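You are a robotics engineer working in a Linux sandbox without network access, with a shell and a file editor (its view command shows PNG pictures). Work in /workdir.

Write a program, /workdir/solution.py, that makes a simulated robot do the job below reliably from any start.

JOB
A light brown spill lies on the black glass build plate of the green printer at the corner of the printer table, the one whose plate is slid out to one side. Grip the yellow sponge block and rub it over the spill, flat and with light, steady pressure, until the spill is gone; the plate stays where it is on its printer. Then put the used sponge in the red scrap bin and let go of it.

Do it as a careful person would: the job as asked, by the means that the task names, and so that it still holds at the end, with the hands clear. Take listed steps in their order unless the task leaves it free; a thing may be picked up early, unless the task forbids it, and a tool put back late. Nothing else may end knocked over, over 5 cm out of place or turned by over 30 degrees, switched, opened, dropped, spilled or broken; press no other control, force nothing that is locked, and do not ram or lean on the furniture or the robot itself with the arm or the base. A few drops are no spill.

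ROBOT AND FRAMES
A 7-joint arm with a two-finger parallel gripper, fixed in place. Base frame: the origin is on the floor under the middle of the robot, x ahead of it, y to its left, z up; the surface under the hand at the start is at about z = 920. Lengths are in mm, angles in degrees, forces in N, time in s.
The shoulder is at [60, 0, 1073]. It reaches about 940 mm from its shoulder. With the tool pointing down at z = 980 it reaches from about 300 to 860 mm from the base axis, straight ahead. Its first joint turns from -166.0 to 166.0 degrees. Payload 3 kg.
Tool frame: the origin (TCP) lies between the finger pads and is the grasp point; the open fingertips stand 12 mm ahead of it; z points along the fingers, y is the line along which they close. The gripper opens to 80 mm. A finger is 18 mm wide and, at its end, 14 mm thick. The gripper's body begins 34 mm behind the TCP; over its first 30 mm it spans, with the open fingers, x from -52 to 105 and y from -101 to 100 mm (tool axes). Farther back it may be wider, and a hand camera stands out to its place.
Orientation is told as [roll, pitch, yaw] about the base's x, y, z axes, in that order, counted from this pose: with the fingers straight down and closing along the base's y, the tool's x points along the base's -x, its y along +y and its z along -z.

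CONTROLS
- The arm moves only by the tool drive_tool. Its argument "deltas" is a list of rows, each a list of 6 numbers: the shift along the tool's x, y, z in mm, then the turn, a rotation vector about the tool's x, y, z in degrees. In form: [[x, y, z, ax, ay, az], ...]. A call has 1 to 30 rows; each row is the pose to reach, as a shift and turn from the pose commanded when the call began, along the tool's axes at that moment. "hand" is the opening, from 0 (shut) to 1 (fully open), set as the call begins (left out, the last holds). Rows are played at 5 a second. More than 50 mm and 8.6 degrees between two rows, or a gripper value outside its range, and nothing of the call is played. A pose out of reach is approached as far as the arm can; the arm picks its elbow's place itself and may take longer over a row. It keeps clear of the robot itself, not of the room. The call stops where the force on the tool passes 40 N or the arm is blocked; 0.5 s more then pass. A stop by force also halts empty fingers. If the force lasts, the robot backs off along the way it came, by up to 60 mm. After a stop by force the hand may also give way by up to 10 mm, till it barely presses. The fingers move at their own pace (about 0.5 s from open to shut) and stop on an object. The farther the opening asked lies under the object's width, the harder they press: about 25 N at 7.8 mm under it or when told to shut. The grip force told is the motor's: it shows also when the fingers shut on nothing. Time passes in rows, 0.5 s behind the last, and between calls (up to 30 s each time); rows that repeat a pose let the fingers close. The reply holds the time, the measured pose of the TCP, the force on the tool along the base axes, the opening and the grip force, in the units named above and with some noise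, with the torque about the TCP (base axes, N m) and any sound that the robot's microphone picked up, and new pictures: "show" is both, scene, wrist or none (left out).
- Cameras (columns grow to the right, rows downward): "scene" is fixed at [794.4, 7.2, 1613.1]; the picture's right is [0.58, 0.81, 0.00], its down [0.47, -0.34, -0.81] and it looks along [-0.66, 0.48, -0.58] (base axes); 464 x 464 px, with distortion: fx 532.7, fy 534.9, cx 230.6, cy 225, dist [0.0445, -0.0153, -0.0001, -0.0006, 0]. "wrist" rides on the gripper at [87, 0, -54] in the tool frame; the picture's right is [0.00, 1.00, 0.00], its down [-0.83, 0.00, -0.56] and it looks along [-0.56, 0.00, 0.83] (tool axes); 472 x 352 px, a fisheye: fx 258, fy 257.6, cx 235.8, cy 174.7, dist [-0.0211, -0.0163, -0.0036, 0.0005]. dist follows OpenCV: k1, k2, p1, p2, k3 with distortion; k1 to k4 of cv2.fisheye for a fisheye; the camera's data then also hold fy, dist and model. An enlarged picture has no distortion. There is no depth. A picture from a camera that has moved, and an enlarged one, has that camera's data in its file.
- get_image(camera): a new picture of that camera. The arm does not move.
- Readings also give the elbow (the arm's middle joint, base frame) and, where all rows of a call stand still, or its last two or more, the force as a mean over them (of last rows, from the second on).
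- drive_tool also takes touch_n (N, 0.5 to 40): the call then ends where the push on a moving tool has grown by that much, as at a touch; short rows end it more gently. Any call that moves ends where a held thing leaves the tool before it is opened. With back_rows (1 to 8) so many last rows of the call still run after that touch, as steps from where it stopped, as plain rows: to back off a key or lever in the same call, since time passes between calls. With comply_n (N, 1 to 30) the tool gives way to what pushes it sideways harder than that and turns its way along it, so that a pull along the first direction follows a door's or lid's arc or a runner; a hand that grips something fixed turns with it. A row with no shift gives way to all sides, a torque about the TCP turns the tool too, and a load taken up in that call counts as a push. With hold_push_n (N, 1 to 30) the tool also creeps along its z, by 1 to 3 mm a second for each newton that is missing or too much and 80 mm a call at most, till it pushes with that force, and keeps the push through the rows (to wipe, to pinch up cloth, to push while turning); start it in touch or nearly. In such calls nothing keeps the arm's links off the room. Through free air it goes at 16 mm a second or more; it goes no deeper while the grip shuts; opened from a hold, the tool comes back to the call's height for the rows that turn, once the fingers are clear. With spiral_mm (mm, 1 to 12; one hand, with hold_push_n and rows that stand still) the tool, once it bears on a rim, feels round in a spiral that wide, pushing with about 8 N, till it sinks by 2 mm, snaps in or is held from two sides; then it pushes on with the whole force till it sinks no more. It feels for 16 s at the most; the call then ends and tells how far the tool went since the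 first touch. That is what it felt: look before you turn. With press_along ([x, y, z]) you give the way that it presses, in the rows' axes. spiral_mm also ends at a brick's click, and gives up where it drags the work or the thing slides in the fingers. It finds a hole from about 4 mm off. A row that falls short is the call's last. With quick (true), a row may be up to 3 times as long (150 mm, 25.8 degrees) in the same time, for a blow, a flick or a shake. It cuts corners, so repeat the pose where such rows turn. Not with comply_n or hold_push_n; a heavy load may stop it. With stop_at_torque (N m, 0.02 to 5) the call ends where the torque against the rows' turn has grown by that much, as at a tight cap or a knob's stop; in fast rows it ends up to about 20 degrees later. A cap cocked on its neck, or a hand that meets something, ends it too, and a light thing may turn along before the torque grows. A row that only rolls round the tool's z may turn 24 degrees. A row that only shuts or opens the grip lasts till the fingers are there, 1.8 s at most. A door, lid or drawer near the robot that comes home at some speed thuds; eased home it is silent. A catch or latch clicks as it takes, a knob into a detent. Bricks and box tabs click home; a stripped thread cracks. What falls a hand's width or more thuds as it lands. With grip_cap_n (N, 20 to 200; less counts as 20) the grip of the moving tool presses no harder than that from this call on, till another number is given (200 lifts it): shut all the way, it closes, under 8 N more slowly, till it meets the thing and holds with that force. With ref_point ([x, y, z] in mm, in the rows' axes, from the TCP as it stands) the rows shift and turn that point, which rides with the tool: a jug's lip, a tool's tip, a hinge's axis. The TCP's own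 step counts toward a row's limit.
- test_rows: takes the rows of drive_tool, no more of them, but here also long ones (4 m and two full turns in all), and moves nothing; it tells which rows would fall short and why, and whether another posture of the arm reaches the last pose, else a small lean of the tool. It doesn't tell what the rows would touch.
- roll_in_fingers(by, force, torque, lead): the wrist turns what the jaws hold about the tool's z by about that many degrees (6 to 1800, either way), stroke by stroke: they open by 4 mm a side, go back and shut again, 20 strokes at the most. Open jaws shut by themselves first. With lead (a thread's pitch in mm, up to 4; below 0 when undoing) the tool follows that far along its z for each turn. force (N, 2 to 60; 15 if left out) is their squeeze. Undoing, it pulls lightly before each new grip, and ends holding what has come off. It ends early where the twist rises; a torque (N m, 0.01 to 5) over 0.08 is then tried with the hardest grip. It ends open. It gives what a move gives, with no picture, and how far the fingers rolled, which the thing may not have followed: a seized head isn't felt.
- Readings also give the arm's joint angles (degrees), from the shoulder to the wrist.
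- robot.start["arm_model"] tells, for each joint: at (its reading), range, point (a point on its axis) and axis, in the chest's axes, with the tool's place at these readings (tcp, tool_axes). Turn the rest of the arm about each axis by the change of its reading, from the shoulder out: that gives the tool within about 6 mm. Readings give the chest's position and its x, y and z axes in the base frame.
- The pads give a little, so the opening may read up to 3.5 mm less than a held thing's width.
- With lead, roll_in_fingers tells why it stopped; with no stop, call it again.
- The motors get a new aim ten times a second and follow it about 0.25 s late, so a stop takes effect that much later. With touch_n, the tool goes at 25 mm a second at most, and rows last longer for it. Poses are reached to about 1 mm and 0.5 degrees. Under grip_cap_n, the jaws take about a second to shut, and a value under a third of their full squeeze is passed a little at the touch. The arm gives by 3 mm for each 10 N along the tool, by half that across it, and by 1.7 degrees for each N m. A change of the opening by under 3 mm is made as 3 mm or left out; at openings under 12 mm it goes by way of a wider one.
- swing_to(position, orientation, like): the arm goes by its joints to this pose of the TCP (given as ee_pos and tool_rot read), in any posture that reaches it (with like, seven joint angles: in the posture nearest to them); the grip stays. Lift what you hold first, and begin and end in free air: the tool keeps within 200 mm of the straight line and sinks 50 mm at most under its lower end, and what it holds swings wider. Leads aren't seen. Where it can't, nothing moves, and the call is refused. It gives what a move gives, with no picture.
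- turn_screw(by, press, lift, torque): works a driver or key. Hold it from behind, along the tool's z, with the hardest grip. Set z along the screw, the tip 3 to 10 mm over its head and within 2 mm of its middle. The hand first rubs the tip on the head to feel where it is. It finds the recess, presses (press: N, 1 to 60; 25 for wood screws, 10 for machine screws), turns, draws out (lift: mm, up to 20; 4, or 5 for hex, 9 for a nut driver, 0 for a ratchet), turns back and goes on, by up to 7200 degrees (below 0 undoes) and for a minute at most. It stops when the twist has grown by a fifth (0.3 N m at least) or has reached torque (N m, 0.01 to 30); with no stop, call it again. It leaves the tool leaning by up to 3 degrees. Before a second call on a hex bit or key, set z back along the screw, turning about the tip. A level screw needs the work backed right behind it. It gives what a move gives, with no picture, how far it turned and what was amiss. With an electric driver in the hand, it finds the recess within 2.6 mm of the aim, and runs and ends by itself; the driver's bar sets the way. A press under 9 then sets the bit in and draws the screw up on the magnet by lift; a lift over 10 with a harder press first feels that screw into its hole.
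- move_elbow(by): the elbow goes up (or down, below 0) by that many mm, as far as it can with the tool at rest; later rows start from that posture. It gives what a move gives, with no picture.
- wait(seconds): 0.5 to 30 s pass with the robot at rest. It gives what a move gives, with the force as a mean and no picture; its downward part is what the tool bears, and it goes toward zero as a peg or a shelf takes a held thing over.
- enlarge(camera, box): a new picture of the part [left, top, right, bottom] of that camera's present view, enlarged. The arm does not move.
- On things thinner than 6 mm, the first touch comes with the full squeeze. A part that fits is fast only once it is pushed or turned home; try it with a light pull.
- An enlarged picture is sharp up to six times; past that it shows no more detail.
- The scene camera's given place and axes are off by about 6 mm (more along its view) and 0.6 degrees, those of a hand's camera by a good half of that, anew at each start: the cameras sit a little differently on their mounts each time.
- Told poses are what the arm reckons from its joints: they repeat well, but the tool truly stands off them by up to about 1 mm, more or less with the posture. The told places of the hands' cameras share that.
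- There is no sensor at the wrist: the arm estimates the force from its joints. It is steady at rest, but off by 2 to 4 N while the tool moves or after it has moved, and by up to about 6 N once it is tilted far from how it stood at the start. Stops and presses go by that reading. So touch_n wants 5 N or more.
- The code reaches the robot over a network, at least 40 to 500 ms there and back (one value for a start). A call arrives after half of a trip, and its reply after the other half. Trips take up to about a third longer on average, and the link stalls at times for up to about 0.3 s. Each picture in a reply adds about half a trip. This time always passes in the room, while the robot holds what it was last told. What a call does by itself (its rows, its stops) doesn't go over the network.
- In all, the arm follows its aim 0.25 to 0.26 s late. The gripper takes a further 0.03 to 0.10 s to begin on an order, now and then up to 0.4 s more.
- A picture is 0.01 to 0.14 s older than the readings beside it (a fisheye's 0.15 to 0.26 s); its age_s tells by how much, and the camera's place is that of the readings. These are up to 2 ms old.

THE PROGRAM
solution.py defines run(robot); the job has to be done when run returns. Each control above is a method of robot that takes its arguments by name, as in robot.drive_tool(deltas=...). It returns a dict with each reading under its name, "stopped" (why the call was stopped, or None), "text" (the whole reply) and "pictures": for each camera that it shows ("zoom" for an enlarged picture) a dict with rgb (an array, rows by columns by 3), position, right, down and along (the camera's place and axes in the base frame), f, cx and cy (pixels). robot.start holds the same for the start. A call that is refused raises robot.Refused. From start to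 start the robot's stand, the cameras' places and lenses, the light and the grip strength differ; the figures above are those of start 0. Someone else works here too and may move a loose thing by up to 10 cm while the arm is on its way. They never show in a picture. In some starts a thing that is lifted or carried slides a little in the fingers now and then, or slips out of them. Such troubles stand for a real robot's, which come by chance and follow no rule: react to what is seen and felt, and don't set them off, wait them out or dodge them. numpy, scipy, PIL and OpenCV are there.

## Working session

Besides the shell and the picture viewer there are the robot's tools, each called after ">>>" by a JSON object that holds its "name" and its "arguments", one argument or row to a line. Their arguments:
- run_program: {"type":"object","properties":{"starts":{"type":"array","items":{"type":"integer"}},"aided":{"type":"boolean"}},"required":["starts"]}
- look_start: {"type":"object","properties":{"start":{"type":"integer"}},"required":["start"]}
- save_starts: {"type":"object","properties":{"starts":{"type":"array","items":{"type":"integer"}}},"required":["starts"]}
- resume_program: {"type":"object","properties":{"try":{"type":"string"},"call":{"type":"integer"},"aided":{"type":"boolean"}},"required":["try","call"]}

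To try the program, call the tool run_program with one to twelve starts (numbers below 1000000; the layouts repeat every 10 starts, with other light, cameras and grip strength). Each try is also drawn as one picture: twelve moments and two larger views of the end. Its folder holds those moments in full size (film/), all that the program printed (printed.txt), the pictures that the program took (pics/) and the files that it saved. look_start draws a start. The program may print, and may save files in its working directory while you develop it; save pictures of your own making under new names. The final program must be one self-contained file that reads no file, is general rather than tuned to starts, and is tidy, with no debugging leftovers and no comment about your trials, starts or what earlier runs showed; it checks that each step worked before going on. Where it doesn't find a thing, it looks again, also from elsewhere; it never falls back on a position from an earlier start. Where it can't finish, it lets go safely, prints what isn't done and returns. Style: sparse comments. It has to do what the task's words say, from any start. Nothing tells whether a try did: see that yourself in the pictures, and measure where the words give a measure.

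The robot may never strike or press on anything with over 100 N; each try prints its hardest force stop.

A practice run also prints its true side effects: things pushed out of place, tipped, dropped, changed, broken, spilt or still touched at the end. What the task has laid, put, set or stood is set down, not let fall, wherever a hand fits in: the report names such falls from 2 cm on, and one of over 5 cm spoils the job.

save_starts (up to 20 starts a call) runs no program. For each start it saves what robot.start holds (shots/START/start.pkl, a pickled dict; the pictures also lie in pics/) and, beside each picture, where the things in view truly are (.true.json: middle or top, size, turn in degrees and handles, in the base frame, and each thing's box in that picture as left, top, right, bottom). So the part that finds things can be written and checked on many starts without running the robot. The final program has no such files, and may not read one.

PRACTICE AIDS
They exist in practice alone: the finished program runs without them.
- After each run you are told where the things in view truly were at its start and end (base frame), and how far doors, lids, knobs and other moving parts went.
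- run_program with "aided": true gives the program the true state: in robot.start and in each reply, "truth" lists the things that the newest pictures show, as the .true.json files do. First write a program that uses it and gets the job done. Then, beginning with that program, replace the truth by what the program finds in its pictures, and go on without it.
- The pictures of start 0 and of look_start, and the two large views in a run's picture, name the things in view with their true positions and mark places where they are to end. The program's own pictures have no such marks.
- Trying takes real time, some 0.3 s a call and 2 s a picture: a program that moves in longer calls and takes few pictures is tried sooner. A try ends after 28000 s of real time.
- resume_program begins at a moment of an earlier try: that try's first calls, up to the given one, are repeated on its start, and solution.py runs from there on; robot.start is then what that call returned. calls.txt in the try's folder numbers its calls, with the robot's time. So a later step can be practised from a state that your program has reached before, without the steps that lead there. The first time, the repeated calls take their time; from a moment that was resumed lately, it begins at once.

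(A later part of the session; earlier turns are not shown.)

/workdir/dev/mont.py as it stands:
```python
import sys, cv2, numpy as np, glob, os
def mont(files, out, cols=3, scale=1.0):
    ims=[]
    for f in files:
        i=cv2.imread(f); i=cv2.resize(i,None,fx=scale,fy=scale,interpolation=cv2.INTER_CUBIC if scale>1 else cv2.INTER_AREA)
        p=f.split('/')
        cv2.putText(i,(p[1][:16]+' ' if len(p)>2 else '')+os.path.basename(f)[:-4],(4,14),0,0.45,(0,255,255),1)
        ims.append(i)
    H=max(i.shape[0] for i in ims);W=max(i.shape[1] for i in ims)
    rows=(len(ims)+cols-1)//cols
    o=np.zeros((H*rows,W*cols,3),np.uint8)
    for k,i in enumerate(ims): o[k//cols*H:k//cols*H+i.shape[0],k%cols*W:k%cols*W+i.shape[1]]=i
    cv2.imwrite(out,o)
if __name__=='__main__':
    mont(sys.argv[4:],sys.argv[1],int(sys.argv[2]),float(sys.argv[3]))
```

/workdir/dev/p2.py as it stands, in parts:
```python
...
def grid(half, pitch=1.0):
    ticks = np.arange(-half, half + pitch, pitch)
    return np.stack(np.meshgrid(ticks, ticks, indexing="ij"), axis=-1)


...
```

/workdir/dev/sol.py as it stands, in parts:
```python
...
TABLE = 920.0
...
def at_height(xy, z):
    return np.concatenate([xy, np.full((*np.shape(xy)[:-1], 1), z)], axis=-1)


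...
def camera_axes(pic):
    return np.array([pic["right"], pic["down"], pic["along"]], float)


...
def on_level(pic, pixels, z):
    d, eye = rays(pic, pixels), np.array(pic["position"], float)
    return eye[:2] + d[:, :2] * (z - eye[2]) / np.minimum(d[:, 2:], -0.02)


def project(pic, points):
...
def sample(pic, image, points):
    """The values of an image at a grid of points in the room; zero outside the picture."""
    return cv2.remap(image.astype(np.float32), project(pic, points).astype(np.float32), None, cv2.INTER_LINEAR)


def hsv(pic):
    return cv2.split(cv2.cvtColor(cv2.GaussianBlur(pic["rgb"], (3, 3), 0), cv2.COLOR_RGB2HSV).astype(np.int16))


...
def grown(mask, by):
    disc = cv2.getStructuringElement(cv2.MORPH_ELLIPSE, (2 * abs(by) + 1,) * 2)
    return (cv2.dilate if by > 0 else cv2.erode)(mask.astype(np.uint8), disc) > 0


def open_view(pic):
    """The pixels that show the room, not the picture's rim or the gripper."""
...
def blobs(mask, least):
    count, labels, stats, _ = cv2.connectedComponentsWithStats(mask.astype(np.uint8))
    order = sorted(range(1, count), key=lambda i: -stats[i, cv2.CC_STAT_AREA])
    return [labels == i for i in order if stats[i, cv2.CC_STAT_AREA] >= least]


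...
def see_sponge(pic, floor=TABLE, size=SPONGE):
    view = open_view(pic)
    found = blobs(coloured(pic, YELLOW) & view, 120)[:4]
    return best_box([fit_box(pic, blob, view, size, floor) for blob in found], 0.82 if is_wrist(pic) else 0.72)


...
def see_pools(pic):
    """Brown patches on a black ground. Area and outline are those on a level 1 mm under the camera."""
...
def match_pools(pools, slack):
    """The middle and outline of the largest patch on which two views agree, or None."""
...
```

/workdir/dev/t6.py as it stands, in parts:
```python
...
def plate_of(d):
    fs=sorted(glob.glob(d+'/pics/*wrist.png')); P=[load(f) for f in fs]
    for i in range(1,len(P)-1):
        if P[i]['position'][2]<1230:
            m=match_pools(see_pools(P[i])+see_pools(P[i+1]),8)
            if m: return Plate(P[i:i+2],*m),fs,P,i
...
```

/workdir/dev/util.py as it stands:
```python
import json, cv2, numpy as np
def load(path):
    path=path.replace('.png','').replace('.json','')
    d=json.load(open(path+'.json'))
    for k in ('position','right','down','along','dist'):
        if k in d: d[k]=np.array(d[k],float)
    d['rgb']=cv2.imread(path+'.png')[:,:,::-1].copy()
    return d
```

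```bash
cd /workdir; cat dev/sum.sh; grep -v "^   pic" runs/014_start30/log.txt | cut -c1-170 | head -70; grep "pic" runs/014_start30/log.txt | head -30
```

```text
#!/bin/bash
for d in /workdir/runs/$1_start*; do echo "== $(basename $d)"; grep -E "^(PLATE|PLAN|RESIDUE)|stopped.*(force|block)|short|block|touch[ ,;]" $d/log.txt | sed -E "s/PLATE.*(\] [0-9.]+ [0-9.]+) spill.*edges/PLATE\1/; s/ 920.0//; s/sponge //; s/ +/ /g; s/\.\]/]/g; s/\. / /g" | cut -c1-200 | tr '\n' ';'; echo; grep -E "^30 to" $d/log.txt | awk '{z=$5; for(i=1;i<=NF;i++) if($i=="Fz") f=f" "$(i+1)} END{print "rub z",z,"F",f}'; done
6 to [430.2, 299.5, 1270.0, 39.0, 14.0] off [-0.1, 0.4, -0.6, 0.0, 0.1] Fz 0.6  
4 to [452.4, 375.4, 1139.0, 39.0, 15.0] off [0.1, -0.4, -0.3, -0.2, -0.3] Fz 0.5  
3 to [509.0, 305.4, 1139.0, 39.0, 15.0] off [-0.1, -0.4, 0.5, 0.1, 0.4] Fz -0.8  
PLATE [549.3 400.3] 991.0 54.3 spill [-35. -31.  38.  35.] edges [-77. -79.  63.  79.] rub [ -9. -45.  12.  49.] lim [-23. -51.  19.  51.]
10 to [226.9, 534.5, 1270.0, 72.7, 5.0] off [0.1, 0.7, -0.1, 0.1, -0.2] Fz -0.9  
8 to [66.7, 770.3, 1150.0, 89.5, 12.0] off [0.9, 0.4, 0.8, -0.3, 0.0] Fz -1.5  
PLAN turn 39 sponge [ 62.7 878.7] 9.7 920.0 0.97
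8 to [126.2, 855.8, 1011.0, 100.7, 30.0] off [-0.6, -0.4, -0.4, 0.4, 0.0] Fz -0.7 {'hand': 0} 
10 to [129.8, 878.1, 941.0, 100.7, 30.0] off [0.4, 0.3, 0.3, -0.1, 0.0] Fz 0.0 {'touch_n': 10} 
23 to [78.6, 814.0, 941.0, 115.7, 30.0] off [-0.6, -0.6, -0.1, -0.3, -0.2] Fz -0.4 {'touch_n': 15} 
3 to [77.9, 810.4, 975.9, 115.4, 29.8] off [0.3, 0.3, 0.0, 0.0, 0.0] Fz -1.3  
7 to [76.4, 732.4, 1150.0, 115.4, 29.8] off [-1.0, -1.2, 0.1, 0.4, 0.5] Fz 1.3  
5 to [62.3, 758.7, 1150.0, 89.8, 12.0] off [0.7, 0.3, -0.8, -0.4, -0.3] Fz -0.1  
PLAN turn 43 sponge [ 53.1 871.5] 159.1 920.0 0.98
8 to [110.5, 815.2, 1011.0, 101.6, 30.0] off [-1.4, 0.5, 0.5, 0.4, 0.0] Fz -0.8 {'hand': 0} 
10 to [115.5, 837.9, 941.0, 101.6, 30.0] off [0.8, -0.7, -0.8, 0.0, 0.0] Fz -0.7 {'touch_n': 10} 
15 to [85.0, 815.9, 941.0, 116.6, 30.0] off [-0.5, 0.7, 0.7, -0.3, 0.2] Fz 0.4 {'touch_n': 15} 
3 to [84.4, 813.6, 976.7, 116.3, 30.2] off [0.5, -0.3, -0.7, -0.0, -0.1] Fz -0.1  
7 to [82.5, 735.4, 1149.3, 116.3, 30.1] off [-0.3, -0.3, 0.9, 0.0, 0.1] Fz -0.5  
5 to [54.0, 751.5, 1150.0, 90.5, 12.0] off [0.2, 0.0, -0.6, -0.2, 0.2] Fz 0.0  
PLAN turn 49 sponge [ 53.1 871.1] 159.4 920.0 0.97
8 to [110.7, 815.1, 1011.0, 101.5, 30.0] off [-0.7, 0.3, 0.6, 0.3, -0.3] Fz -0.2 {'hand': 0} 
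10 to [115.3, 837.8, 941.0, 101.5, 30.0] off [0.0, -0.5, -0.3, -0.3, 0.1] Fz -0.7 {'touch_n': 10} 
15 to [84.9, 815.6, 941.0, 116.5, 30.0] off [0.3, 0.4, 0.0, -0.0, 0.2] Fz 1.2 {'touch_n': 15} 
3 to [85.1, 813.0, 976.0, 116.5, 30.2] off [0.4, -0.6, -0.5, -0.1, 0.0] Fz -2.6  
7 to [83.0, 734.1, 1149.5, 116.4, 30.2] off [0.2, 0.8, 0.3, 0.0, 0.0] Fz 0.1  
5 to [54.0, 751.1, 1150.0, 90.5, 12.0] off [0.3, -0.4, 0.1, -0.1, -0.2] Fz -0.1  
PLAN turn 50 sponge [ 53.2 870.7] 159.2 920.0 0.98
8 to [110.7, 814.6, 1011.0, 101.5, 30.0] off [-0.4, 1.1, 1.3, 0.5, 0.0] Fz 0.0 {'hand': 0} 
10 to [114.6, 837.0, 941.0, 101.5, 30.0] off [0.3, 0.5, -1.1, -0.1, 0.0] Fz 0.8 {'touch_n': 10} 
15 to [84.1, 815.0, 941.0, 116.5, 30.0] off [-0.2, -0.9, 0.2, 0.2, 0.1] Fz -0.5 {'touch_n': 15} 
3 to [83.8, 811.1, 976.2, 116.7, 30.1] off [-0.2, 0.7, -0.5, -0.1, 0.0] Fz -0.8  
7 to [81.3, 733.6, 1149.5, 116.6, 30.1] off [0.5, -0.1, -0.5, 0.0, 0.0] Fz -1.6  
5 to [54.1, 750.7, 1150.0, 90.4, 12.0] off [-0.8, 0.2, 1.2, -0.0, -0.1] Fz -0.4  
PLAN turn 49 sponge [ 53.5 870.9] 159.0 920.0 0.97
8 to [111.0, 814.5, 1011.0, 101.5, 30.0] off [0.0, 0.7, 0.2, 0.1, 0.2] Fz -0.5 {'hand': 0} 
10 to [114.1, 836.9, 941.0, 101.5, 30.0] off [0.5, -0.8, -0.6, 0.1, -0.3] Fz 1.3 {'touch_n': 10} 
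15 to [83.7, 814.9, 941.0, 116.5, 30.0] off [-0.6, 0.3, 0.4, -0.1, 0.3] Fz -0.7 {'touch_n': 15} 
3 to [83.0, 812.2, 976.4, 116.4, 30.3] off [0.9, 0.2, -0.7, 0.0, -0.1] Fz -1.4  
7 to [81.6, 734.3, 1149.3, 116.4, 30.2] off [0.6, 0.8, 0.2, 0.0, -0.2] Fz -0.1  
5 to [54.4, 750.9, 1150.0, 90.4, 12.0] off [-0.3, -0.2, 0.2, -0.0, 0.2] Fz -0.1  
PLAN turn 50 sponge [ 53.5 869.5] 159.1 920.0 0.97
8 to [111.0, 813.2, 1011.0, 101.5, 30.0] off [-0.3, -0.0, 1.0, 0.3, -0.1] Fz -0.3 {'hand': 0} 
10 to [114.9, 835.7, 941.0, 101.5, 30.0] off [0.6, -0.2, -0.5, -0.2, -0.2] Fz 1.2 {'touch_n': 10} 
15 to [84.5, 813.7, 941.0, 116.5, 30.0] off [0.4, -0.0, -0.2, 0.2, 0.4] Fz -2.0 {'touch_n': 15} 
3 to [84.8, 810.7, 975.8, 116.7, 30.4] off [-0.3, -0.1, -1.0, -0.3, -0.3] Fz -1.2  
7 to [82.1, 732.2, 1149.0, 116.4, 30.1] off [-0.2, 0.1, 0.2, 0.0, 0.1] Fz -0.1  
5 to [54.4, 749.5, 1150.0, 90.4, 12.0] off [0.3, 0.4, 0.9, 0.1, 0.1] Fz 0.8  
PLAN turn 43 sponge [ 52.4 870.6] 159.5 920.0 0.97
8 to [110.1, 814.7, 1011.0, 101.6, 30.0] off [-0.2, -0.5, -0.9, 0.2, 0.0] Fz -1.3 {'hand': 0} 
10 to [114.7, 837.3, 941.0, 101.6, 30.0] off [0.2, 0.1, 0.0, 0.1, 0.0] Fz 0.3 {'touch_n': 10} 
15 to [84.4, 815.1, 941.0, 116.6, 30.0] off [0.5, 0.5, 0.8, -0.3, 0.0] Fz -0.5 {'touch_n': 15} 
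3 to [84.8, 812.6, 976.8, 116.3, 30.0] off [-0.1, -1.0, -1.2, -0.1, 0.0] Fz -0.4  
7 to [82.3, 733.7, 1148.8, 116.2, 30.0] off [0.3, 0.9, 0.5, 0.0, 0.0] Fz -0.4  
5 to [53.5, 750.6, 1150.0, 90.5, 12.0] off [0.3, -0.2, 0.8, 0.1, 0.3] Fz -0.1  
PLAN turn 45 sponge [ 52.1 871.6] 158.9 920.0 0.97
8 to [109.5, 815.1, 1011.0, 101.6, 30.0] off [-0.6, -0.9, -0.3, -0.0, -0.3] Fz -0.7 {'hand': 0} 
10 to [113.9, 837.7, 941.0, 101.6, 30.0] off [-0.0, 0.3, -0.5, -0.1, 0.2] Fz 0.8 {'touch_n': 10} 
15 to [83.4, 815.8, 941.0, 116.6, 30.0] off [0.4, 0.4, 0.8, 0.1, 0.0] Fz 0.0 {'touch_n': 15} 
3 to [83.7, 813.2, 976.8, 116.7, 30.0] off [0.7, -0.6, -0.6, -0.1, -0.1] Fz -1.8  
7 to [82.1, 734.7, 1149.4, 116.6, 29.9] off [-0.4, -0.7, 0.5, 0.0, 0.1] Fz -0.7  
5 to [53.2, 751.6, 1150.0, 90.5, 12.0] off [0.3, 0.3, -1.2, -0.3, -0.2] Fz 0.1  
PLAN turn 49 sponge [ 53.1 871.1] 159.0 920.0 0.97
8 to [110.5, 814.7, 1011.0, 101.6, 30.0] off [-1.4, 1.3, 1.9, 0.4, 0.3] Fz -0.1 {'hand': 0} 
10 to [115.1, 837.3, 941.0, 101.6, 30.0] off [1.0, -0.1, -0.9, -0.1, 0.1] Fz 0.9 {'touch_n': 10} 
15 to [84.6, 815.4, 941.0, 116.6, 30.0] off [0.1, -0.6, 0.6, 0.1, -0.3] Fz -0.1 {'touch_n': 15} 
3 to [84.6, 811.8, 976.6, 116.7, 29.7] off [-0.4, -0.2, -0.7, 0.0, 0.0] Fz -0.3  
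7 to [81.9, 733.6, 1149.3, 116.7, 29.7] off [1.2, -0.1, -0.1, -0.3, 0.1] Fz -1.2  
5 to [54.0, 751.1, 1150.0, 90.5, 12.0] off [1.2, 0.7, 0.2, -0.2, 0.2] Fz 0.8  
PLAN turn 43 sponge [ 52.5 871.2] 159.7 920.0 0.97
   pic wrist edge None
   pic wrist edge None
   pic wrist edge None
   pic wrist edge None
   pic wrist edge None
   pic wrist edge None
   pic wrist edge None
   pic wrist edge None
   pic wrist edge None
   pic wrist edge None
   pic wrist edge None
   pic wrist edge None
   pic wrist edge None
   pic wrist edge None
   pic wrist edge None
   pic wrist edge None
   pic wrist edge None
   pic wrist edge None
   pic wrist edge None
   pic wrist edge None
   pic wrist edge None
   pic wrist edge None
   pic wrist edge None
```

```bash
cd /workdir; for d in runs/013_* runs/014_*; do echo -n "$d "; grep -E "^(PLATE|PLAN)" $d/log.txt | head -4 | sed -E 's/spill.*//; s/920.0.*//; s/ +/ /g' | tr '\n' ';'; echo; done; cat runs/014_start30/pics/000_wrist.json; echo; cat runs/014_start33/pics/000_wrist.json; echo; cat runs/014_start36/pics/000_wrist.json; ls runs/014_start30/pics | grep png | head -12
```

```text
runs/013_start21 PLATE [651.6 354.1] 991.4 54.9 ;PLAN turn 51 sponge [160.4 833.3] 9.9 ;PLAN wipe 66 sponge [145.7 826.9] 155.5 ;
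runs/013_start23 PLATE [558. 412.7] 988.1 -0.4 ;PLAN turn 22 sponge [ 60.4 888.4] 9.6 ;PLAN fetch 38 sponge [ 34.5 883.1] 138.0 ;PLAN wipe 71 sponge [343.9 649.3] 72.8 ;
runs/013_start24 PLATE [648. 360.3] 989.6 55.5 ;PLAN turn 47 sponge [155.2 833.9] 10.3 ;PLAN wipe 69 sponge [133.9 827.1] 146.4 ;
runs/013_start25 PLATE [608. 363.2] 989.2 55.5 ;PLAN turn 55 sponge [109.8 841.9] 9.5 ;PLAN wipe 69 sponge [ 83.9 831.4] 149.3 ;
runs/013_start26 PLATE [554.3 408.9] 987.6 55.6 ;PLAN turn 24 sponge [ 61.4 884.4] 9.9 ;PLAN fetch 40 sponge [ 43.3 874.5] 143.3 ;PLAN wipe 71 sponge [350.6 650.5] 75.2 ;
runs/013_start27 PLATE [652.7 354.9] 993.3 54.9 ;PLAN turn 47 sponge [163.2 836.8] 10.1 ;PLAN wipe 69 sponge [141. 829.2] 146.8 ;
runs/014_start28 PLATE [603.4 355.6] 989.1 55.2 ;PLAN turn 55 sponge [110.3 834.5] 9.8 ;PLAN wipe 69 sponge [ 93.1 824.9] 149.2 ;
runs/014_start29 PLATE [563.8 411.8] 978.3 55.3 ;PLAN turn 17 sponge [ 64.3 887.5] 9.8 ;PLAN fetch 40 sponge [ 46.1 877.4] 140.6 ;PLAN turn 16 sponge [ 47.2 879.7] 144.7 ;
runs/014_start30 PLATE [549.3 400.3] 991.0 54.3 ;PLAN turn 39 sponge [ 62.7 878.7] 9.7 ;PLAN turn 43 sponge [ 53.1 871.5] 159.1 ;PLAN turn 49 sponge [ 53.1 871.1] 159.4 ;
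runs/014_start31 PLATE [664.4 356.5] 985.0 55.5 ;PLAN turn 44 sponge [166.2 838.4] 9.6 ;PLAN wipe 62 sponge [146.7 830.4] 136.2 ;
runs/014_start32 PLATE [613.4 364.7] 979.0 55.4 ;PLAN turn 55 sponge [110.9 839.6] 9.4 ;PLAN wipe 68 sponge [ 88.3 826.1] 146.5 ;
runs/014_start33 PLATE [550.8 407.4] 995.5 55.7 ;PLAN turn 25 sponge [ 60. 889.] 10.5 ;PLAN fetch 43 sponge [ 31.7 880.6] 134.5 ;PLAN wipe 71 sponge [351.2 631.8] 65.5 ;
runs/014_start34 PLATE [649. 357.9] 987.9 55.3 ;PLAN turn 48 sponge [159. 831.6] 9.9 ;PLAN wipe 66 sponge [145.7 825.1] 155.9 ;
runs/014_start35 PLATE [603.5 362.5] 983.8 54.7 ;PLAN turn 55 sponge [106.9 835.8] 9.6 ;PLAN wipe 68 sponge [ 85.3 822.3] 145.4 ;
runs/014_start36 PLATE [564.3 419.8] 985.8 54.8 ;PLAN turn -87 sponge [ 57.5 898.3] 10.1 ;PLAN fetch 32 sponge [ 21. 886.3] 126.5 ;PLAN wipe 71 sponge [348.4 646.8] 64.5 ;
runs/014_start37 PLATE [649.9 354.3] 991.1 56.0 ;PLAN turn 47 sponge [159.9 835.7] 9.7 ;PLAN wipe 67 sponge [139.3 825.6] 139.9 ;
runs/014_start38 PLATE [607.3 357.1] 989.4 55.1 ;PLAN turn 55 sponge [113.3 839.5] 9.6 ;PLAN wipe 69 sponge [ 93.3 832.2] 152.9 ;
runs/014_start39 PLATE [552.5 410.1] 987.0 55.8 ;PLAN turn 13 sponge [ 58.4 883.9] 10.2 ;PLAN turn 4 sponge [ 39.6 877. ] 146.6 ;PLAN wipe 30 sponge [ 34. 877.3] 131.7 ;
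{"position": [316.3, 362.0, 1285.3], "right": [0.0, 1.0, -0.0006], "down": [0.8274, 0.0003, 0.5616], "along": [0.5616, -0.0005, -0.8274], "f": 258.0, "cx": 235.8, "cy": 174.7, "fy": 257.6, "dist": [-0.0211, -0.0163, -0.0036, 0.0005], "model": "fisheye", "age_s": 0.204}
{"position": [90.6, 505.6, 1259.3], "right": [-0.0018, 1.0, -0.0011], "down": [0.8274, 0.0022, 0.5616], "along": [0.5616, 0.0001, -0.8274], "f": 258.0, "cx": 235.8, "cy": 174.7, "fy": 257.6, "dist": [-0.0211, -0.0163, -0.0036, 0.0005], "model": "fisheye", "age_s": 0.231}
{"position": [245.4, 369.8, 1263.6], "right": [0.0007, 1.0, -0.0003], "down": [0.8258, -0.0004, 0.5639], "along": [0.5639, -0.0007, -0.8258], "f": 258.0, "cx": 235.8, "cy": 174.7, "fy": 257.6, "dist": [-0.0211, -0.0163, -0.0036, 0.0005], "model": "fisheye", "age_s": 0.237}000_scene.png
000_wrist.png
003_wrist.png
006_wrist.png
008_wrist.png
011_wrist.png
013_wrist.png
022_wrist.png
024_wrist.png
032_wrist.png
034_wrist.png
042_wrist.png
```

View /workdir/runs/014_start30/film.png

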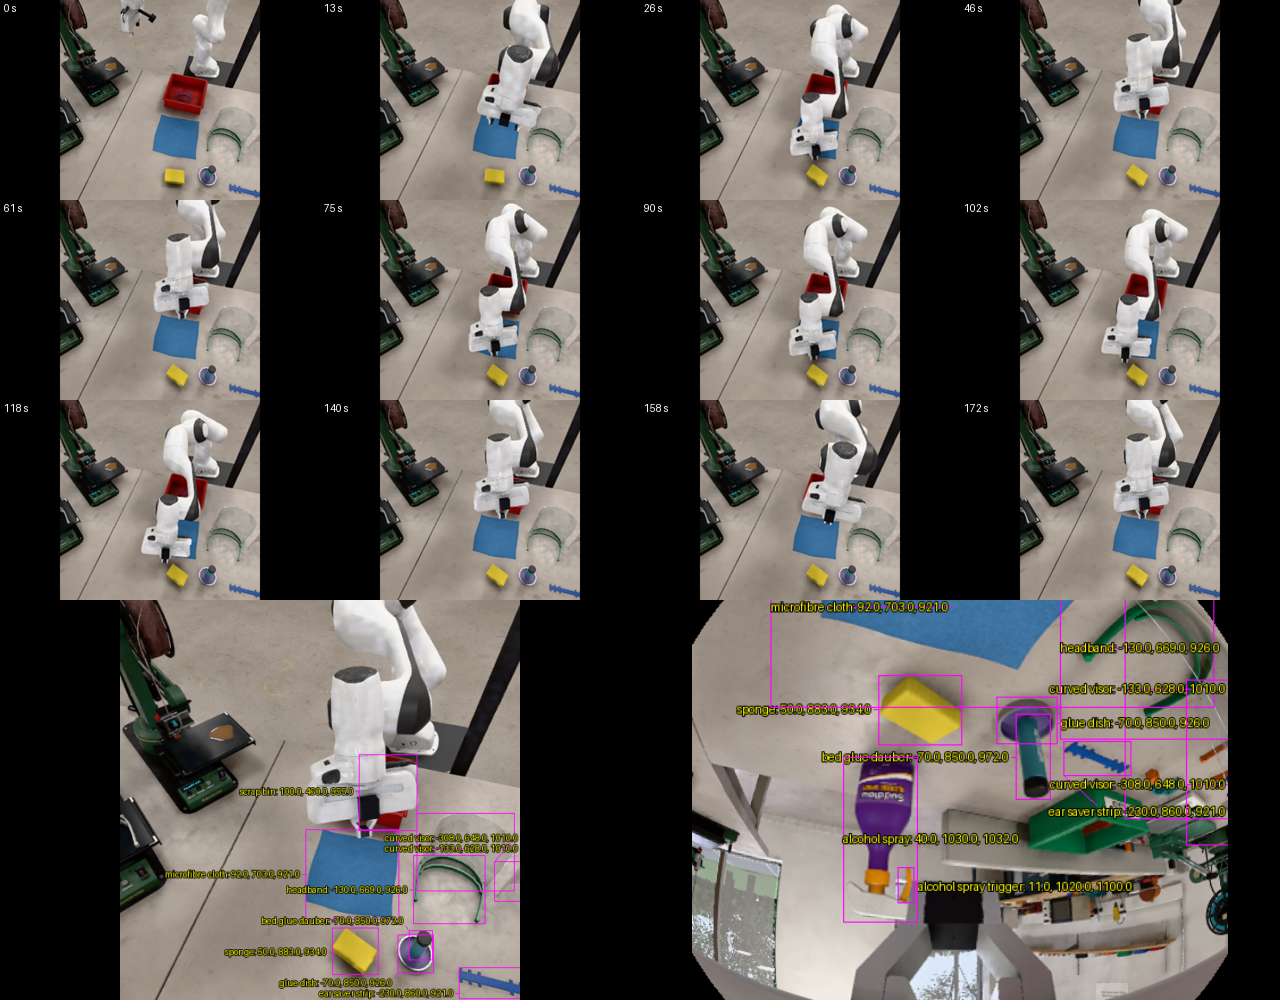

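```bash
cd /workdir; python3 -c "import cv2,scipy,numpy,sys; print(cv2.__version__, scipy.__version__, numpy.__version__, sys.version)"; nproc
cat > dev/c1.py <<'E'
import sys, glob, time
sys.path.insert(0,'dev')
from t6 import *
np.set_printoptions(precision=1,suppress=True,linewidth=200)
def remounted(pic, mount):
    axes = camera_axes(pic)
    right, down, along = Rotation.from_rotvec(mount[3:], degrees=True).as_matrix() @ axes
    return {**pic, "position": pic["position"] + mount[:3] @ axes, "right": right, "down": down, "along": along}
def texture(pic, points):
    g = np.log(cv2.cvtColor(pic["rgb"], cv2.COLOR_RGB2GRAY) + 20.0)
    f = sample(pic, g, points)
    f = cv2.GaussianBlur(f,(0,0),1.0) - cv2.GaussianBlur(f,(0,0),6)
    steep = np.linalg.norm(points - pic["position"],axis=-1) < 1.8*(pic["position"][2]-TABLE)
    return (128+127*np.tanh(f*8)).astype(np.uint8), grown((sample(pic, open_view(pic), points) > 0.99)&steep, -12)
PITCH=1.5
def pairs(pics, dbg=None):
    middle=np.mean([p["position"][:2] for p in pics],axis=0)
    plan = middle+grid(600,PITCH); points=at_height(plan,TABLE)
    T=[texture(p,points) for p in pics]; out=[]
    for i,j in combinations(range(len(pics)),2):
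        both=(T[i][1]&T[j][1]).astype(np.uint8)
        if both.sum()<2000: continue
        c=cv2.goodFeaturesToTrack(T[i][0],300,0.01,10,mask=both,blockSize=9)
        if c is None: continue
        d,ok,err=cv2.calcOpticalFlowPyrLK(T[i][0],T[j][0],c,None,winSize=(25,25),maxLevel=2)
        e,ok2,_=cv2.calcOpticalFlowPyrLK(T[j][0],T[i][0],d,None,winSize=(25,25),maxLevel=2)
        good=(ok&ok2)[:,0].astype(bool)&(np.linalg.norm(e-c,axis=-1)[:,0]<0.3)&(np.linalg.norm(d-c,axis=-1)[:,0]*PITCH<25)
        if good.sum()<5: continue
        px=[project(pics[k],at_height(plan[0,0]+v[good,0,::-1]*PITCH,TABLE)) for k,v in ((i,c),(j,d))]
        out.append((i,j,*px))
        if dbg is not None:
            im=np.dstack([T[i][0],T[j][0],T[j][0]])*both[...,None]
            for a,b in zip(c[good,0],d[good,0]): cv2.line(im,tuple(a.astype(int)),tuple((a+3*(b-a)).astype(int)),(0,255,255),1)
            dbg.append(im)
    return out
def calibrate(pics, dbg=None):
    P=pairs(pics,dbg)
    def res(q):
        v=[remounted(p,q) for p in pics]
        return np.concatenate([(on_level(v[i],a,TABLE)-on_level(v[j],b,TABLE)).ravel() for i,j,a,b in P]+[q/[4,4,5,.5,.5,.5]])
    q=np.zeros(6)
    for s in (4,1.5,0.8):
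        q=least_squares(res,q,loss='cauchy',f_scale=s,x_scale=[4,4,5,.5,.5,.5]).x
    r=np.linalg.norm(res(q)[:-6].reshape(-1,2),axis=1)
    return q,(r<1.5).sum(),len(r)
OFF={0:(0,0),1:(100,-50),2:(50,-50)}
if __name__=='__main__':
  for d in sys.argv[1:]:
    n=int(d.split('start')[-1]); off=np.array(OFF[n%10%3],float)
    pl,fs,P,i0=plate_of(d)
    t=time.time(); dbg=[]
    q,good,al=calibrate(P[:i0+4],dbg)
    t=time.time()-t
    s0=see_sponge(P[i0+3]); s1=see_sponge(remounted(P[i0+3],q))
    m=match_pools([x for p in P[i0:i0+2] for x in see_pools(remounted(p,q))],8)[0]
    print(d[-12:],q[:3],np.round(q[3:]*10),good,al,'sponge',s0.xy-off-[60,890],'->',s1.xy-off-[60,890],'spill',np.r_[pl.xy-off,pl.z]-[557,411,990],'->',m-[*off,0]-[557,411,990],round(t,1))
  dbg=[cv2.resize(x,None,fx=.6,fy=.6) for x in dbg[:12]]
  while len(dbg)%4: dbg.append(0*dbg[0])
  cv2.imwrite('/tmp/m.png',np.vstack([np.hstack(dbg[i:i+4]) for i in range(0,len(dbg),4)]))
E
python3 dev/c1.py runs/013_* runs/014_start{28,29,31,32,33,34,35,36,37,38,39,30}
```

```text
4.12.0 1.16.1 2.3.5 3.13.15 (main, Aug  5 2026, 12:25:43) [GCC 15.3.0]
2
/013_start21 [ 4.1 -1.4  4.4] [5. 5. 3.] 37 114 sponge [ 0.4 -6.7] -> [-0.3 -3.9] spill [-5.4 -6.9  1.4] -> [-2.8 -3.3 -0.9] 0.6
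/013_start23 [6.1 0.2 1.1] [1. 2. 8.] 48 272 sponge [ 0.4 -1.6] -> [-4.2 -0.8] spill [ 1.   1.7 -1.9] -> [-1.   6.2 -2.3] 0.8
/013_start24 [-5.5  2.9  4.6] [ 1. -4. -1.] 250 457 sponge [-4.8 -6.1] -> [-0.8 -1.5] spill [-9.  -0.7 -0.4] -> [-2.3 -0.8 -0.7] 0.9
/013_start25 [-3.  -2.4  1.2] [-1. -1.  1.] 80 185 sponge [-0.2  1.9] -> [ 2.1 -1.3] spill [ 1.   2.2 -0.8] -> [ 1.6 -0.3 -3.6] 0.7
/013_start26 [3.4 0.6 3.7] [ 6.  2. -1.] 146 319 sponge [ 1.4 -5.6] -> [-1.   0.5] spill [-2.7 -2.1 -2.4] -> [-0.1  3.1 -2.1] 0.7
/013_start27 [0.4 0.3 5.9] [ 4. -1. -0.] 195 340 sponge [ 3.2 -3.2] -> [2.7 0.7] spill [-4.3 -6.1  3.3] -> [ 0.2 -2.6  1. ] 0.7
/014_start28 [ 1.9 -2.8  2.1] [ 4. -2.  1.] 32 111 sponge [ 0.3 -5.5] -> [-2.7 -5.8] spill [-3.6 -5.4 -0.9] -> [-4.3 -2.  -3. ] 0.6
/014_start29 [ 5.7 -3.2 -7.2] [11. -0.  0.] 58 244 sponge [ 4.3 -2.5] -> [-0.9  1.4] spill [  6.8   0.8 -11.7] -> [ 0.7  3.2 -5.1] 0.7
/014_start31 [ 3.8 -1.3 -9.7] [ 0. -2. -0.] 103 249 sponge [ 6.2 -1.6] -> [ 1.3 -3.7] spill [ 7.4 -4.5 -5. ] -> [-1.9 -4.6  0.4] 0.7
/014_start32 [ 4.8 -6.8 -6.4] [6. 2. 1.] 57 311 sponge [ 0.9 -0.4] -> [-3.  -5.6] spill [  6.4   3.7 -11. ] -> [-2.   2.8 -9.8] 0.9
/014_start33 [ 0.7 -1.8  9. ] [ 3. -0. -1.] 166 236 sponge [-0. -1.] -> [-1.1 -0.4] spill [-6.2 -3.6  5.5] -> [-1.8  1.2 -0.8] 0.7
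/014_start34 [-0.2  3.1  7.1] [ 4. -2.  3.] 120 204 sponge [-1.  -8.4] -> [-0.7 -0.5] spill [-8.  -3.1 -2.1] -> [-0.7  2.  -2.8] 0.7
/014_start35 [-3.8  1.6  0. ] [ 2. -2.  2.] 94 265 sponge [-3.1 -4.2] -> [-0.2 -0.9] spill [-3.5  1.5 -6.2] -> [-0.5  0.3 -4.1] 0.7
/014_start36 [ -0.7  -6.7 -11.4] [2. 0. 2.] 54 226 sponge [-2.5  8.3] -> [-1.5 -0.3] spill [ 7.3  8.8 -4.2] -> [-1.6  0.1 -1.1] 0.8
/014_start37 [ 2.   2.  -0.2] [1. 1. 1.] 85 173 sponge [-0.1 -4.3] -> [-1.1 -1. ] spill [-7.1 -6.7  1.1] -> [-6.5 -4.6  3.2] 0.7
/014_start38 [ 2.5 -0.6  0.3] [-1. -3.  4.] 60 114 sponge [ 3.3 -0.5] -> [-0.4 -1.3] spill [ 0.3 -3.9 -0.6] -> [-2.  -0.9 -1.5] 0.6
/014_start39 [-0.8  1.9  3.8] [ 3.  2. -5.] 68 213 sponge [-1.6 -6.1] -> [-0.1 -1.1] spill [-4.5 -0.9 -3. ] -> [ 0.3  1.1 -3.1] 0.7
/014_start30 [4.  1.6 8.5] [ 7. -4.  4.] 36 81 sponge [  2.7 -11.3] -> [-3.  -2.6] spill [ -7.7 -10.7   1. ] -> [-3.6 -0.3 -0.9] 0.5
```

View /tmp/m.png

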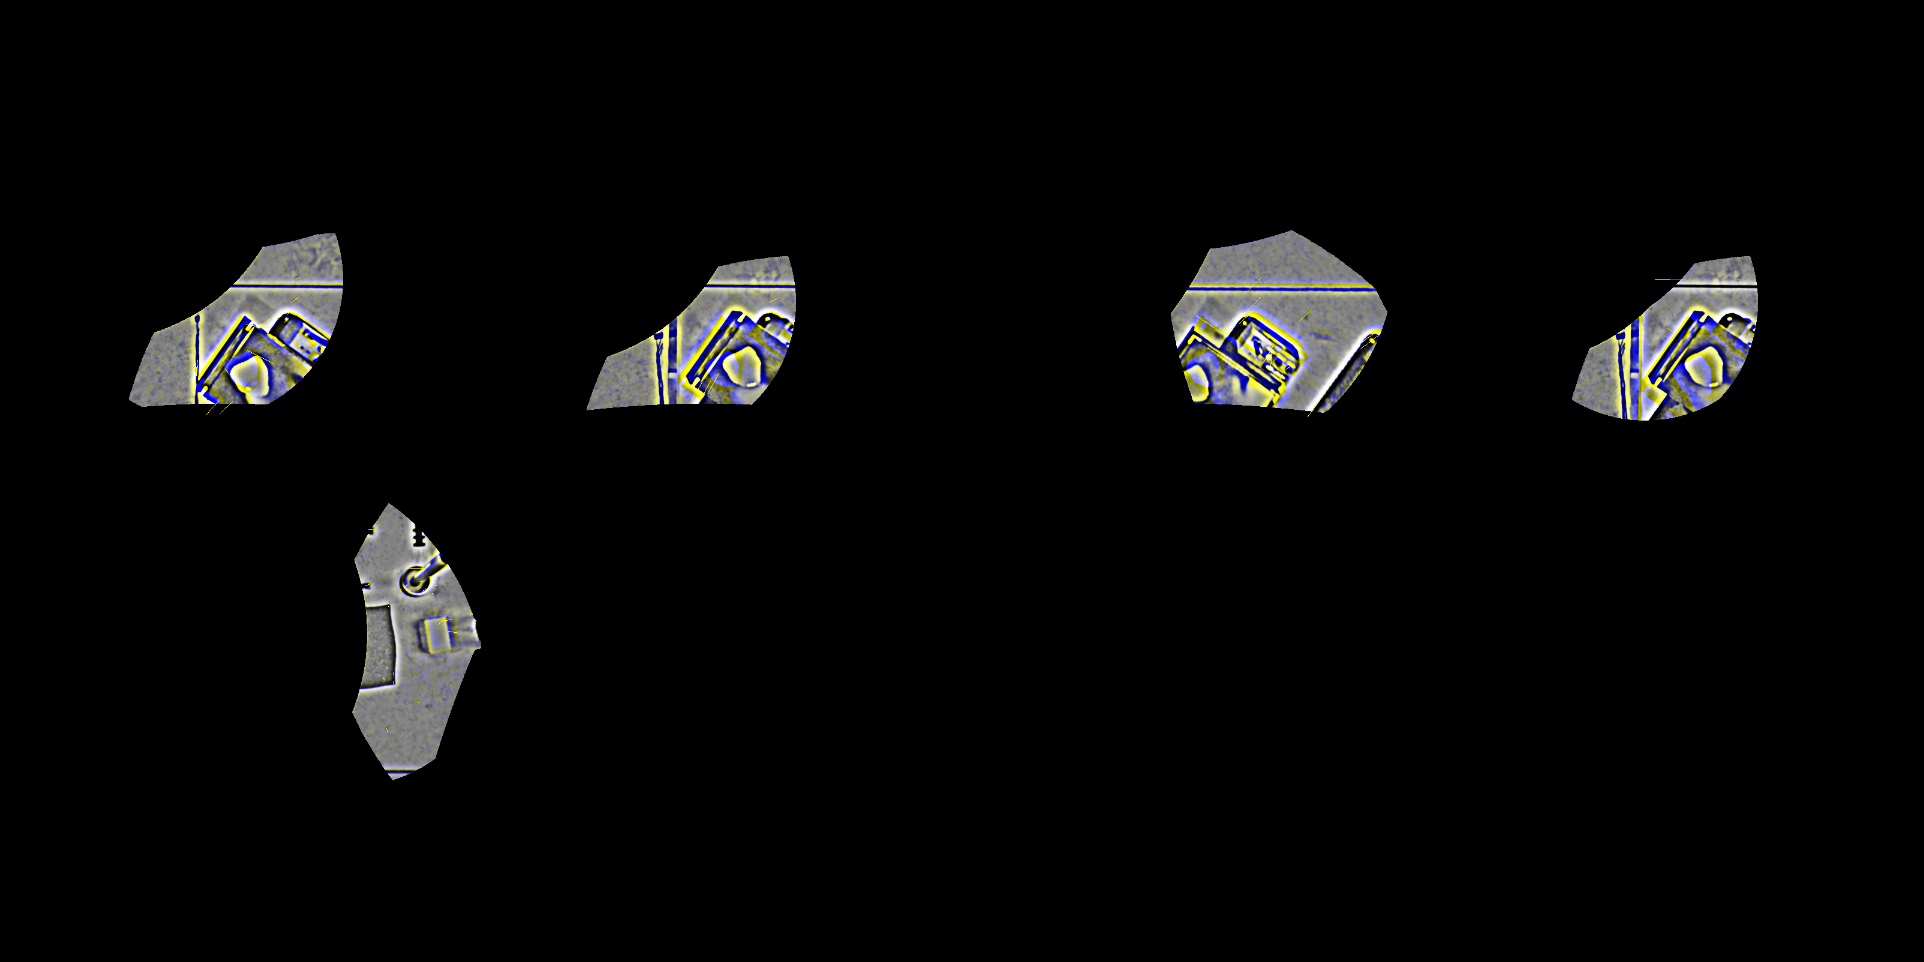

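```bash
cd /workdir; python3 dev/mont.py /tmp/m2.png 3 1.2 runs/014_start30/pics/011_wrist.png runs/014_start31/pics/01[0-4]_wrist.png runs/014_start32/pics/0{09,10,11,12,13}_wrist.png 2>&1 | tail -1; ls runs/014_start31/pics runs/014_start32/pics | grep wrist.png | head -8;  ls runs/014_start32/pics | grep wrist.png | head -8
```

```text
000_wrist.png
002_wrist.png
006_wrist.png
009_wrist.png
011_wrist.png
014_wrist.png
016_wrist.png
025_wrist.png
000_wrist.png
002_wrist.png
005_wrist.png
009_wrist.png
011_wrist.png
014_wrist.png
016_wrist.png
019_wrist.png
```

```bash
cd /workdir; python3 - <<'E'
import cv2, numpy as np, glob
ims=[]
for n in (30,36,29,33,31,34,32,35):
    f=sorted(glob.glob(f'runs/014_start{n}/pics/*wrist.png'))[0]
    im=cv2.imread(f)[215:352]; im=cv2.resize(im,None,fx=2,fy=2,interpolation=cv2.INTER_CUBIC); cv2.putText(im,str(n),(450,20),0,0.7,(0,255,255),2); ims.append(im)
cv2.imwrite('/tmp/m.png',np.vstack([np.hstack(ims[i:i+2]) for i in range(0,8,2)]))
E
```

```text
(no output)
```

View /tmp/m.png

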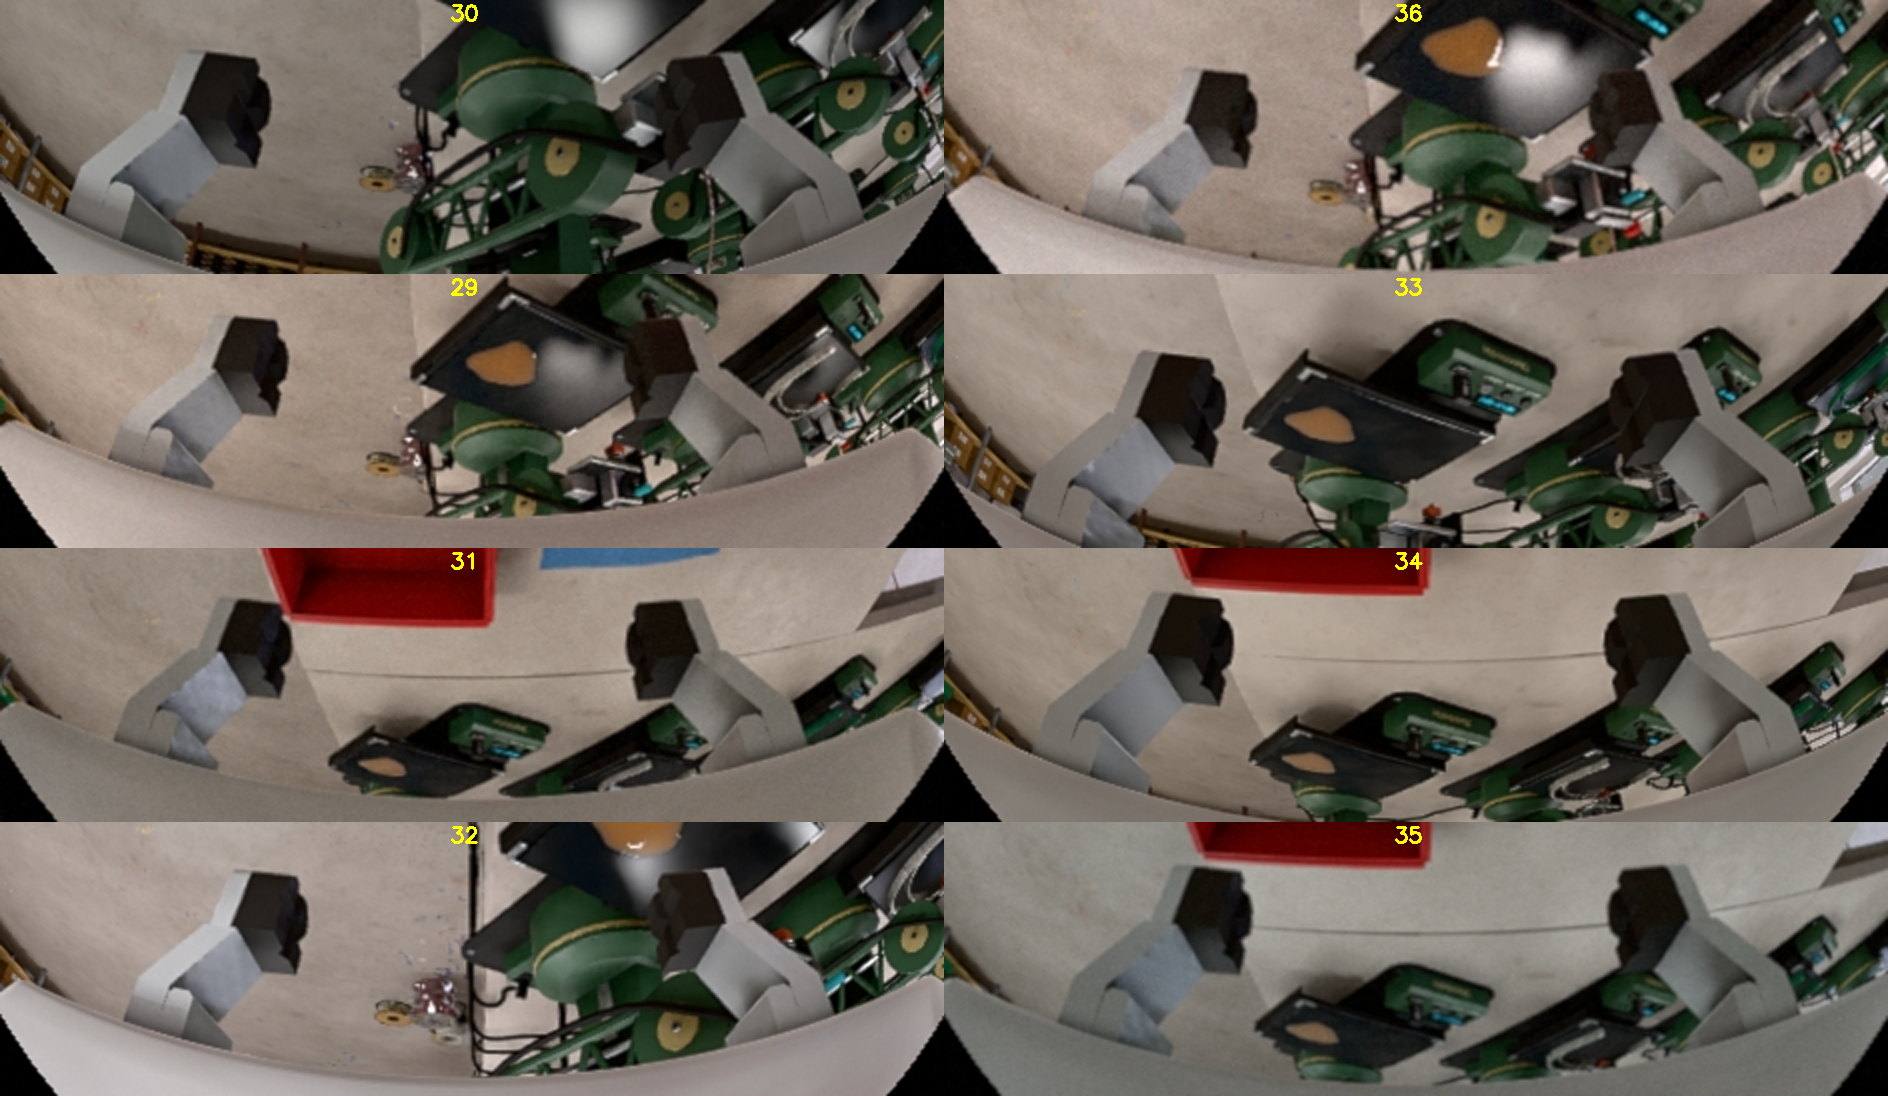

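```bash
cd /workdir; cat > dev/c2.py <<'E'
import sys, glob, time, pickle
sys.path.insert(0,'dev')
from c1 import *
def pads(pics, th=0.42):
    pic=pics[0]
    value=np.max([hsv(p)[2] for p in pics],axis=0)
    out=[]
    for side in (-1,1):
        c,r=int(pic["cx"]+side*0.47*pic["f"]),int(pic["cy"]+0.36*pic["fy"])
        win=np.zeros(value.shape,bool); win[r-50:r+50,c-50:c+50]=True
        b=blobs(grown(grown((value<th*np.percentile(value[win],70))&win,-2),2),100)[0]
        out.append([*np.argwhere(b).mean(axis=0)[::-1],b.sum()])
    return np.array(out),value
if __name__=='__main__':
  D=[]; ims=[]
  for d in sys.argv[1:]:
    n=int(d.split('start')[-1]); off=np.array(OFF[n%10%3],float)
    pl,fs,P,i0=plate_of(d)
    o,v=pads(P[:i0+4]); o2,_=pads(P[:i0+4],0.5); o3,_=pads(P[:i0+4],0.33)
    print(d[-12:],o.ravel(),(o2-o).ravel(),(o3-o).ravel())
    ims.append(v[215:330,60:410].astype(np.uint8))
    D.append((d,off,P[:i0+5],i0,o))
  pickle.dump(D,open('/tmp/D.pkl','wb'))
  while len(ims)%4: ims.append(0*ims[0])
  cv2.imwrite('/tmp/m.png',np.vstack([np.hstack(ims[i:i+4]) for i in range(0,len(ims),4)]))
E
python3 dev/c2.py runs/011* runs/012_start22 runs/013_* runs/014_*
```

```text
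s/011_start0 [ 128.6  268.  1349.   342.1  264.9 1119. ] [  0.2   1.5 127.    0.1   0.3  64. ] [   0.2   -1.5 -141.    -0.    -0.2  -54. ]
/012_start22 [ 129.1  270.3 1438.   348.3  266.8 1197. ] [  0.1   1.2 117.    0.1   0.2  52. ] [   0.1   -2.2 -215.    -0.    -0.4  -74. ]
/013_start21 [ 120.3  265.2 1481.   346.6  264.5 1347. ] [ -0.    1.9 168.    0.3   0.6  85. ] [   0.3   -1.1 -130.    -0.3   -0.7  -87. ]
/013_start23 [ 129.3  268.1 1394.   347.2  265.3 1216. ] [  0.2   2.3 185.    0.2   0.4  63. ] [   0.2   -1.3 -127.     0.1   -0.1  -50. ]
/013_start24 [ 132.5  266.6 1569.   355.4  260.9 1319. ] [ 0.1  1.2 99.   0.4  0.5 92. ] [   0.3   -2.3 -199.    -0.2   -0.4  -59. ]
/013_start25 [ 131.6  273.6 1378.   347.   270.2 1167. ] [  0.    1.4 115.    0.3   0.4  74. ] [   0.2   -2.5 -231.    -0.1   -0.3  -63. ]
/013_start26 [ 121.6  265.9 1390.   341.6  263.7 1201. ] [  0.    2.1 185.    0.2   0.2  57. ] [   0.2   -1.  -115.     0.2   -0.2  -60. ]
/013_start27 [ 119.5  271.3 1637.   346.   267.8 1357. ] [ 0.1  0.5 68.   0.4  0.6 89. ] [   0.1   -2.2 -186.    -0.2   -0.4  -67. ]
/014_start28 [ 127.   269.2 1450.   346.9  264.8 1221. ] [  0.2   1.6 136.    0.1   0.3  68. ] [   0.3   -1.5 -145.    -0.1   -0.2  -56. ]
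/014_start29 [ 126.1  257.3 1161.   327.8  255.6  959. ] [ -0.1   2.2 154.    0.1  -0.   55. ] [   0.1   -1.  -121.    -0.2   -0.4  -48. ]
/014_start30 [ 114.   267.7 1740.   347.   264.8 1414. ] [ 0.2  0.7 91.   0.2  0.4 78. ] [   0.2   -1.8 -173.    -0.1   -0.2  -64. ]
/014_start31 [ 128.3  263.5 1221.   329.5  260.7 1032. ] [  0.1   0.4  54.    0.1   2.9 237. ] [   0.1   -2.6 -205.    -0.7   -1.2 -108. ]
/014_start32 [ 135.8  262.7 1248.   340.9  258.4 1032. ] [  0.2   1.4 110.    0.1   0.3  53. ] [   0.1   -1.7 -142.    -0.2   -0.2  -47. ]
/014_start33 [ 119.6  280.7 1694.   352.3  276.6 1422. ] [ 0.2  0.8 97.   0.2  0.1 57. ] [  -0.8   -2.  -306.    -0.    -0.2  -55. ]
/014_start34 [ 124.5  264.2 1631.   348.8  260.  1311. ] [ -0.    0.2  43.    0.5   0.8 100. ] [   0.2   -2.9 -249.    -0.2   -0.4  -74. ]
/014_start35 [ 135.4  262.6 1430.   349.4  257.  1129. ] [ 0.   0.2 53.   0.1  0.3 54. ] [  -0.1   -2.8 -231.    -0.2   -0.2  -63. ]
/014_start36 [ 139.4  271.8 1151.   338.4  268.   943. ] [ 0.2  1.2 97.   0.1  0.2 53. ] [  -0.1   -1.7 -150.    -0.1   -0.3  -49. ]
/014_start37 [ 127.7  262.7 1361.   341.3  260.1 1185. ] [  0.1   1.   97.    0.5   1.5 141. ] [   0.3   -2.2 -198.    -0.5   -1.1 -133. ]
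/014_start38 [ 126.1  265.6 1258.   338.6  264.4 1108. ] [  0.1   2.5 179.    0.1   0.2  42. ] [   0.3   -1.  -131.    -0.1   -0.1  -58. ]
/014_start39 [ 126.2  262.6 1424.   351.4  258.5 1276. ] [ -0.    2.5 228.    0.6   0.7  97. ] [   0.4   -1.4 -165.    -0.    -0.3  -88. ]
```

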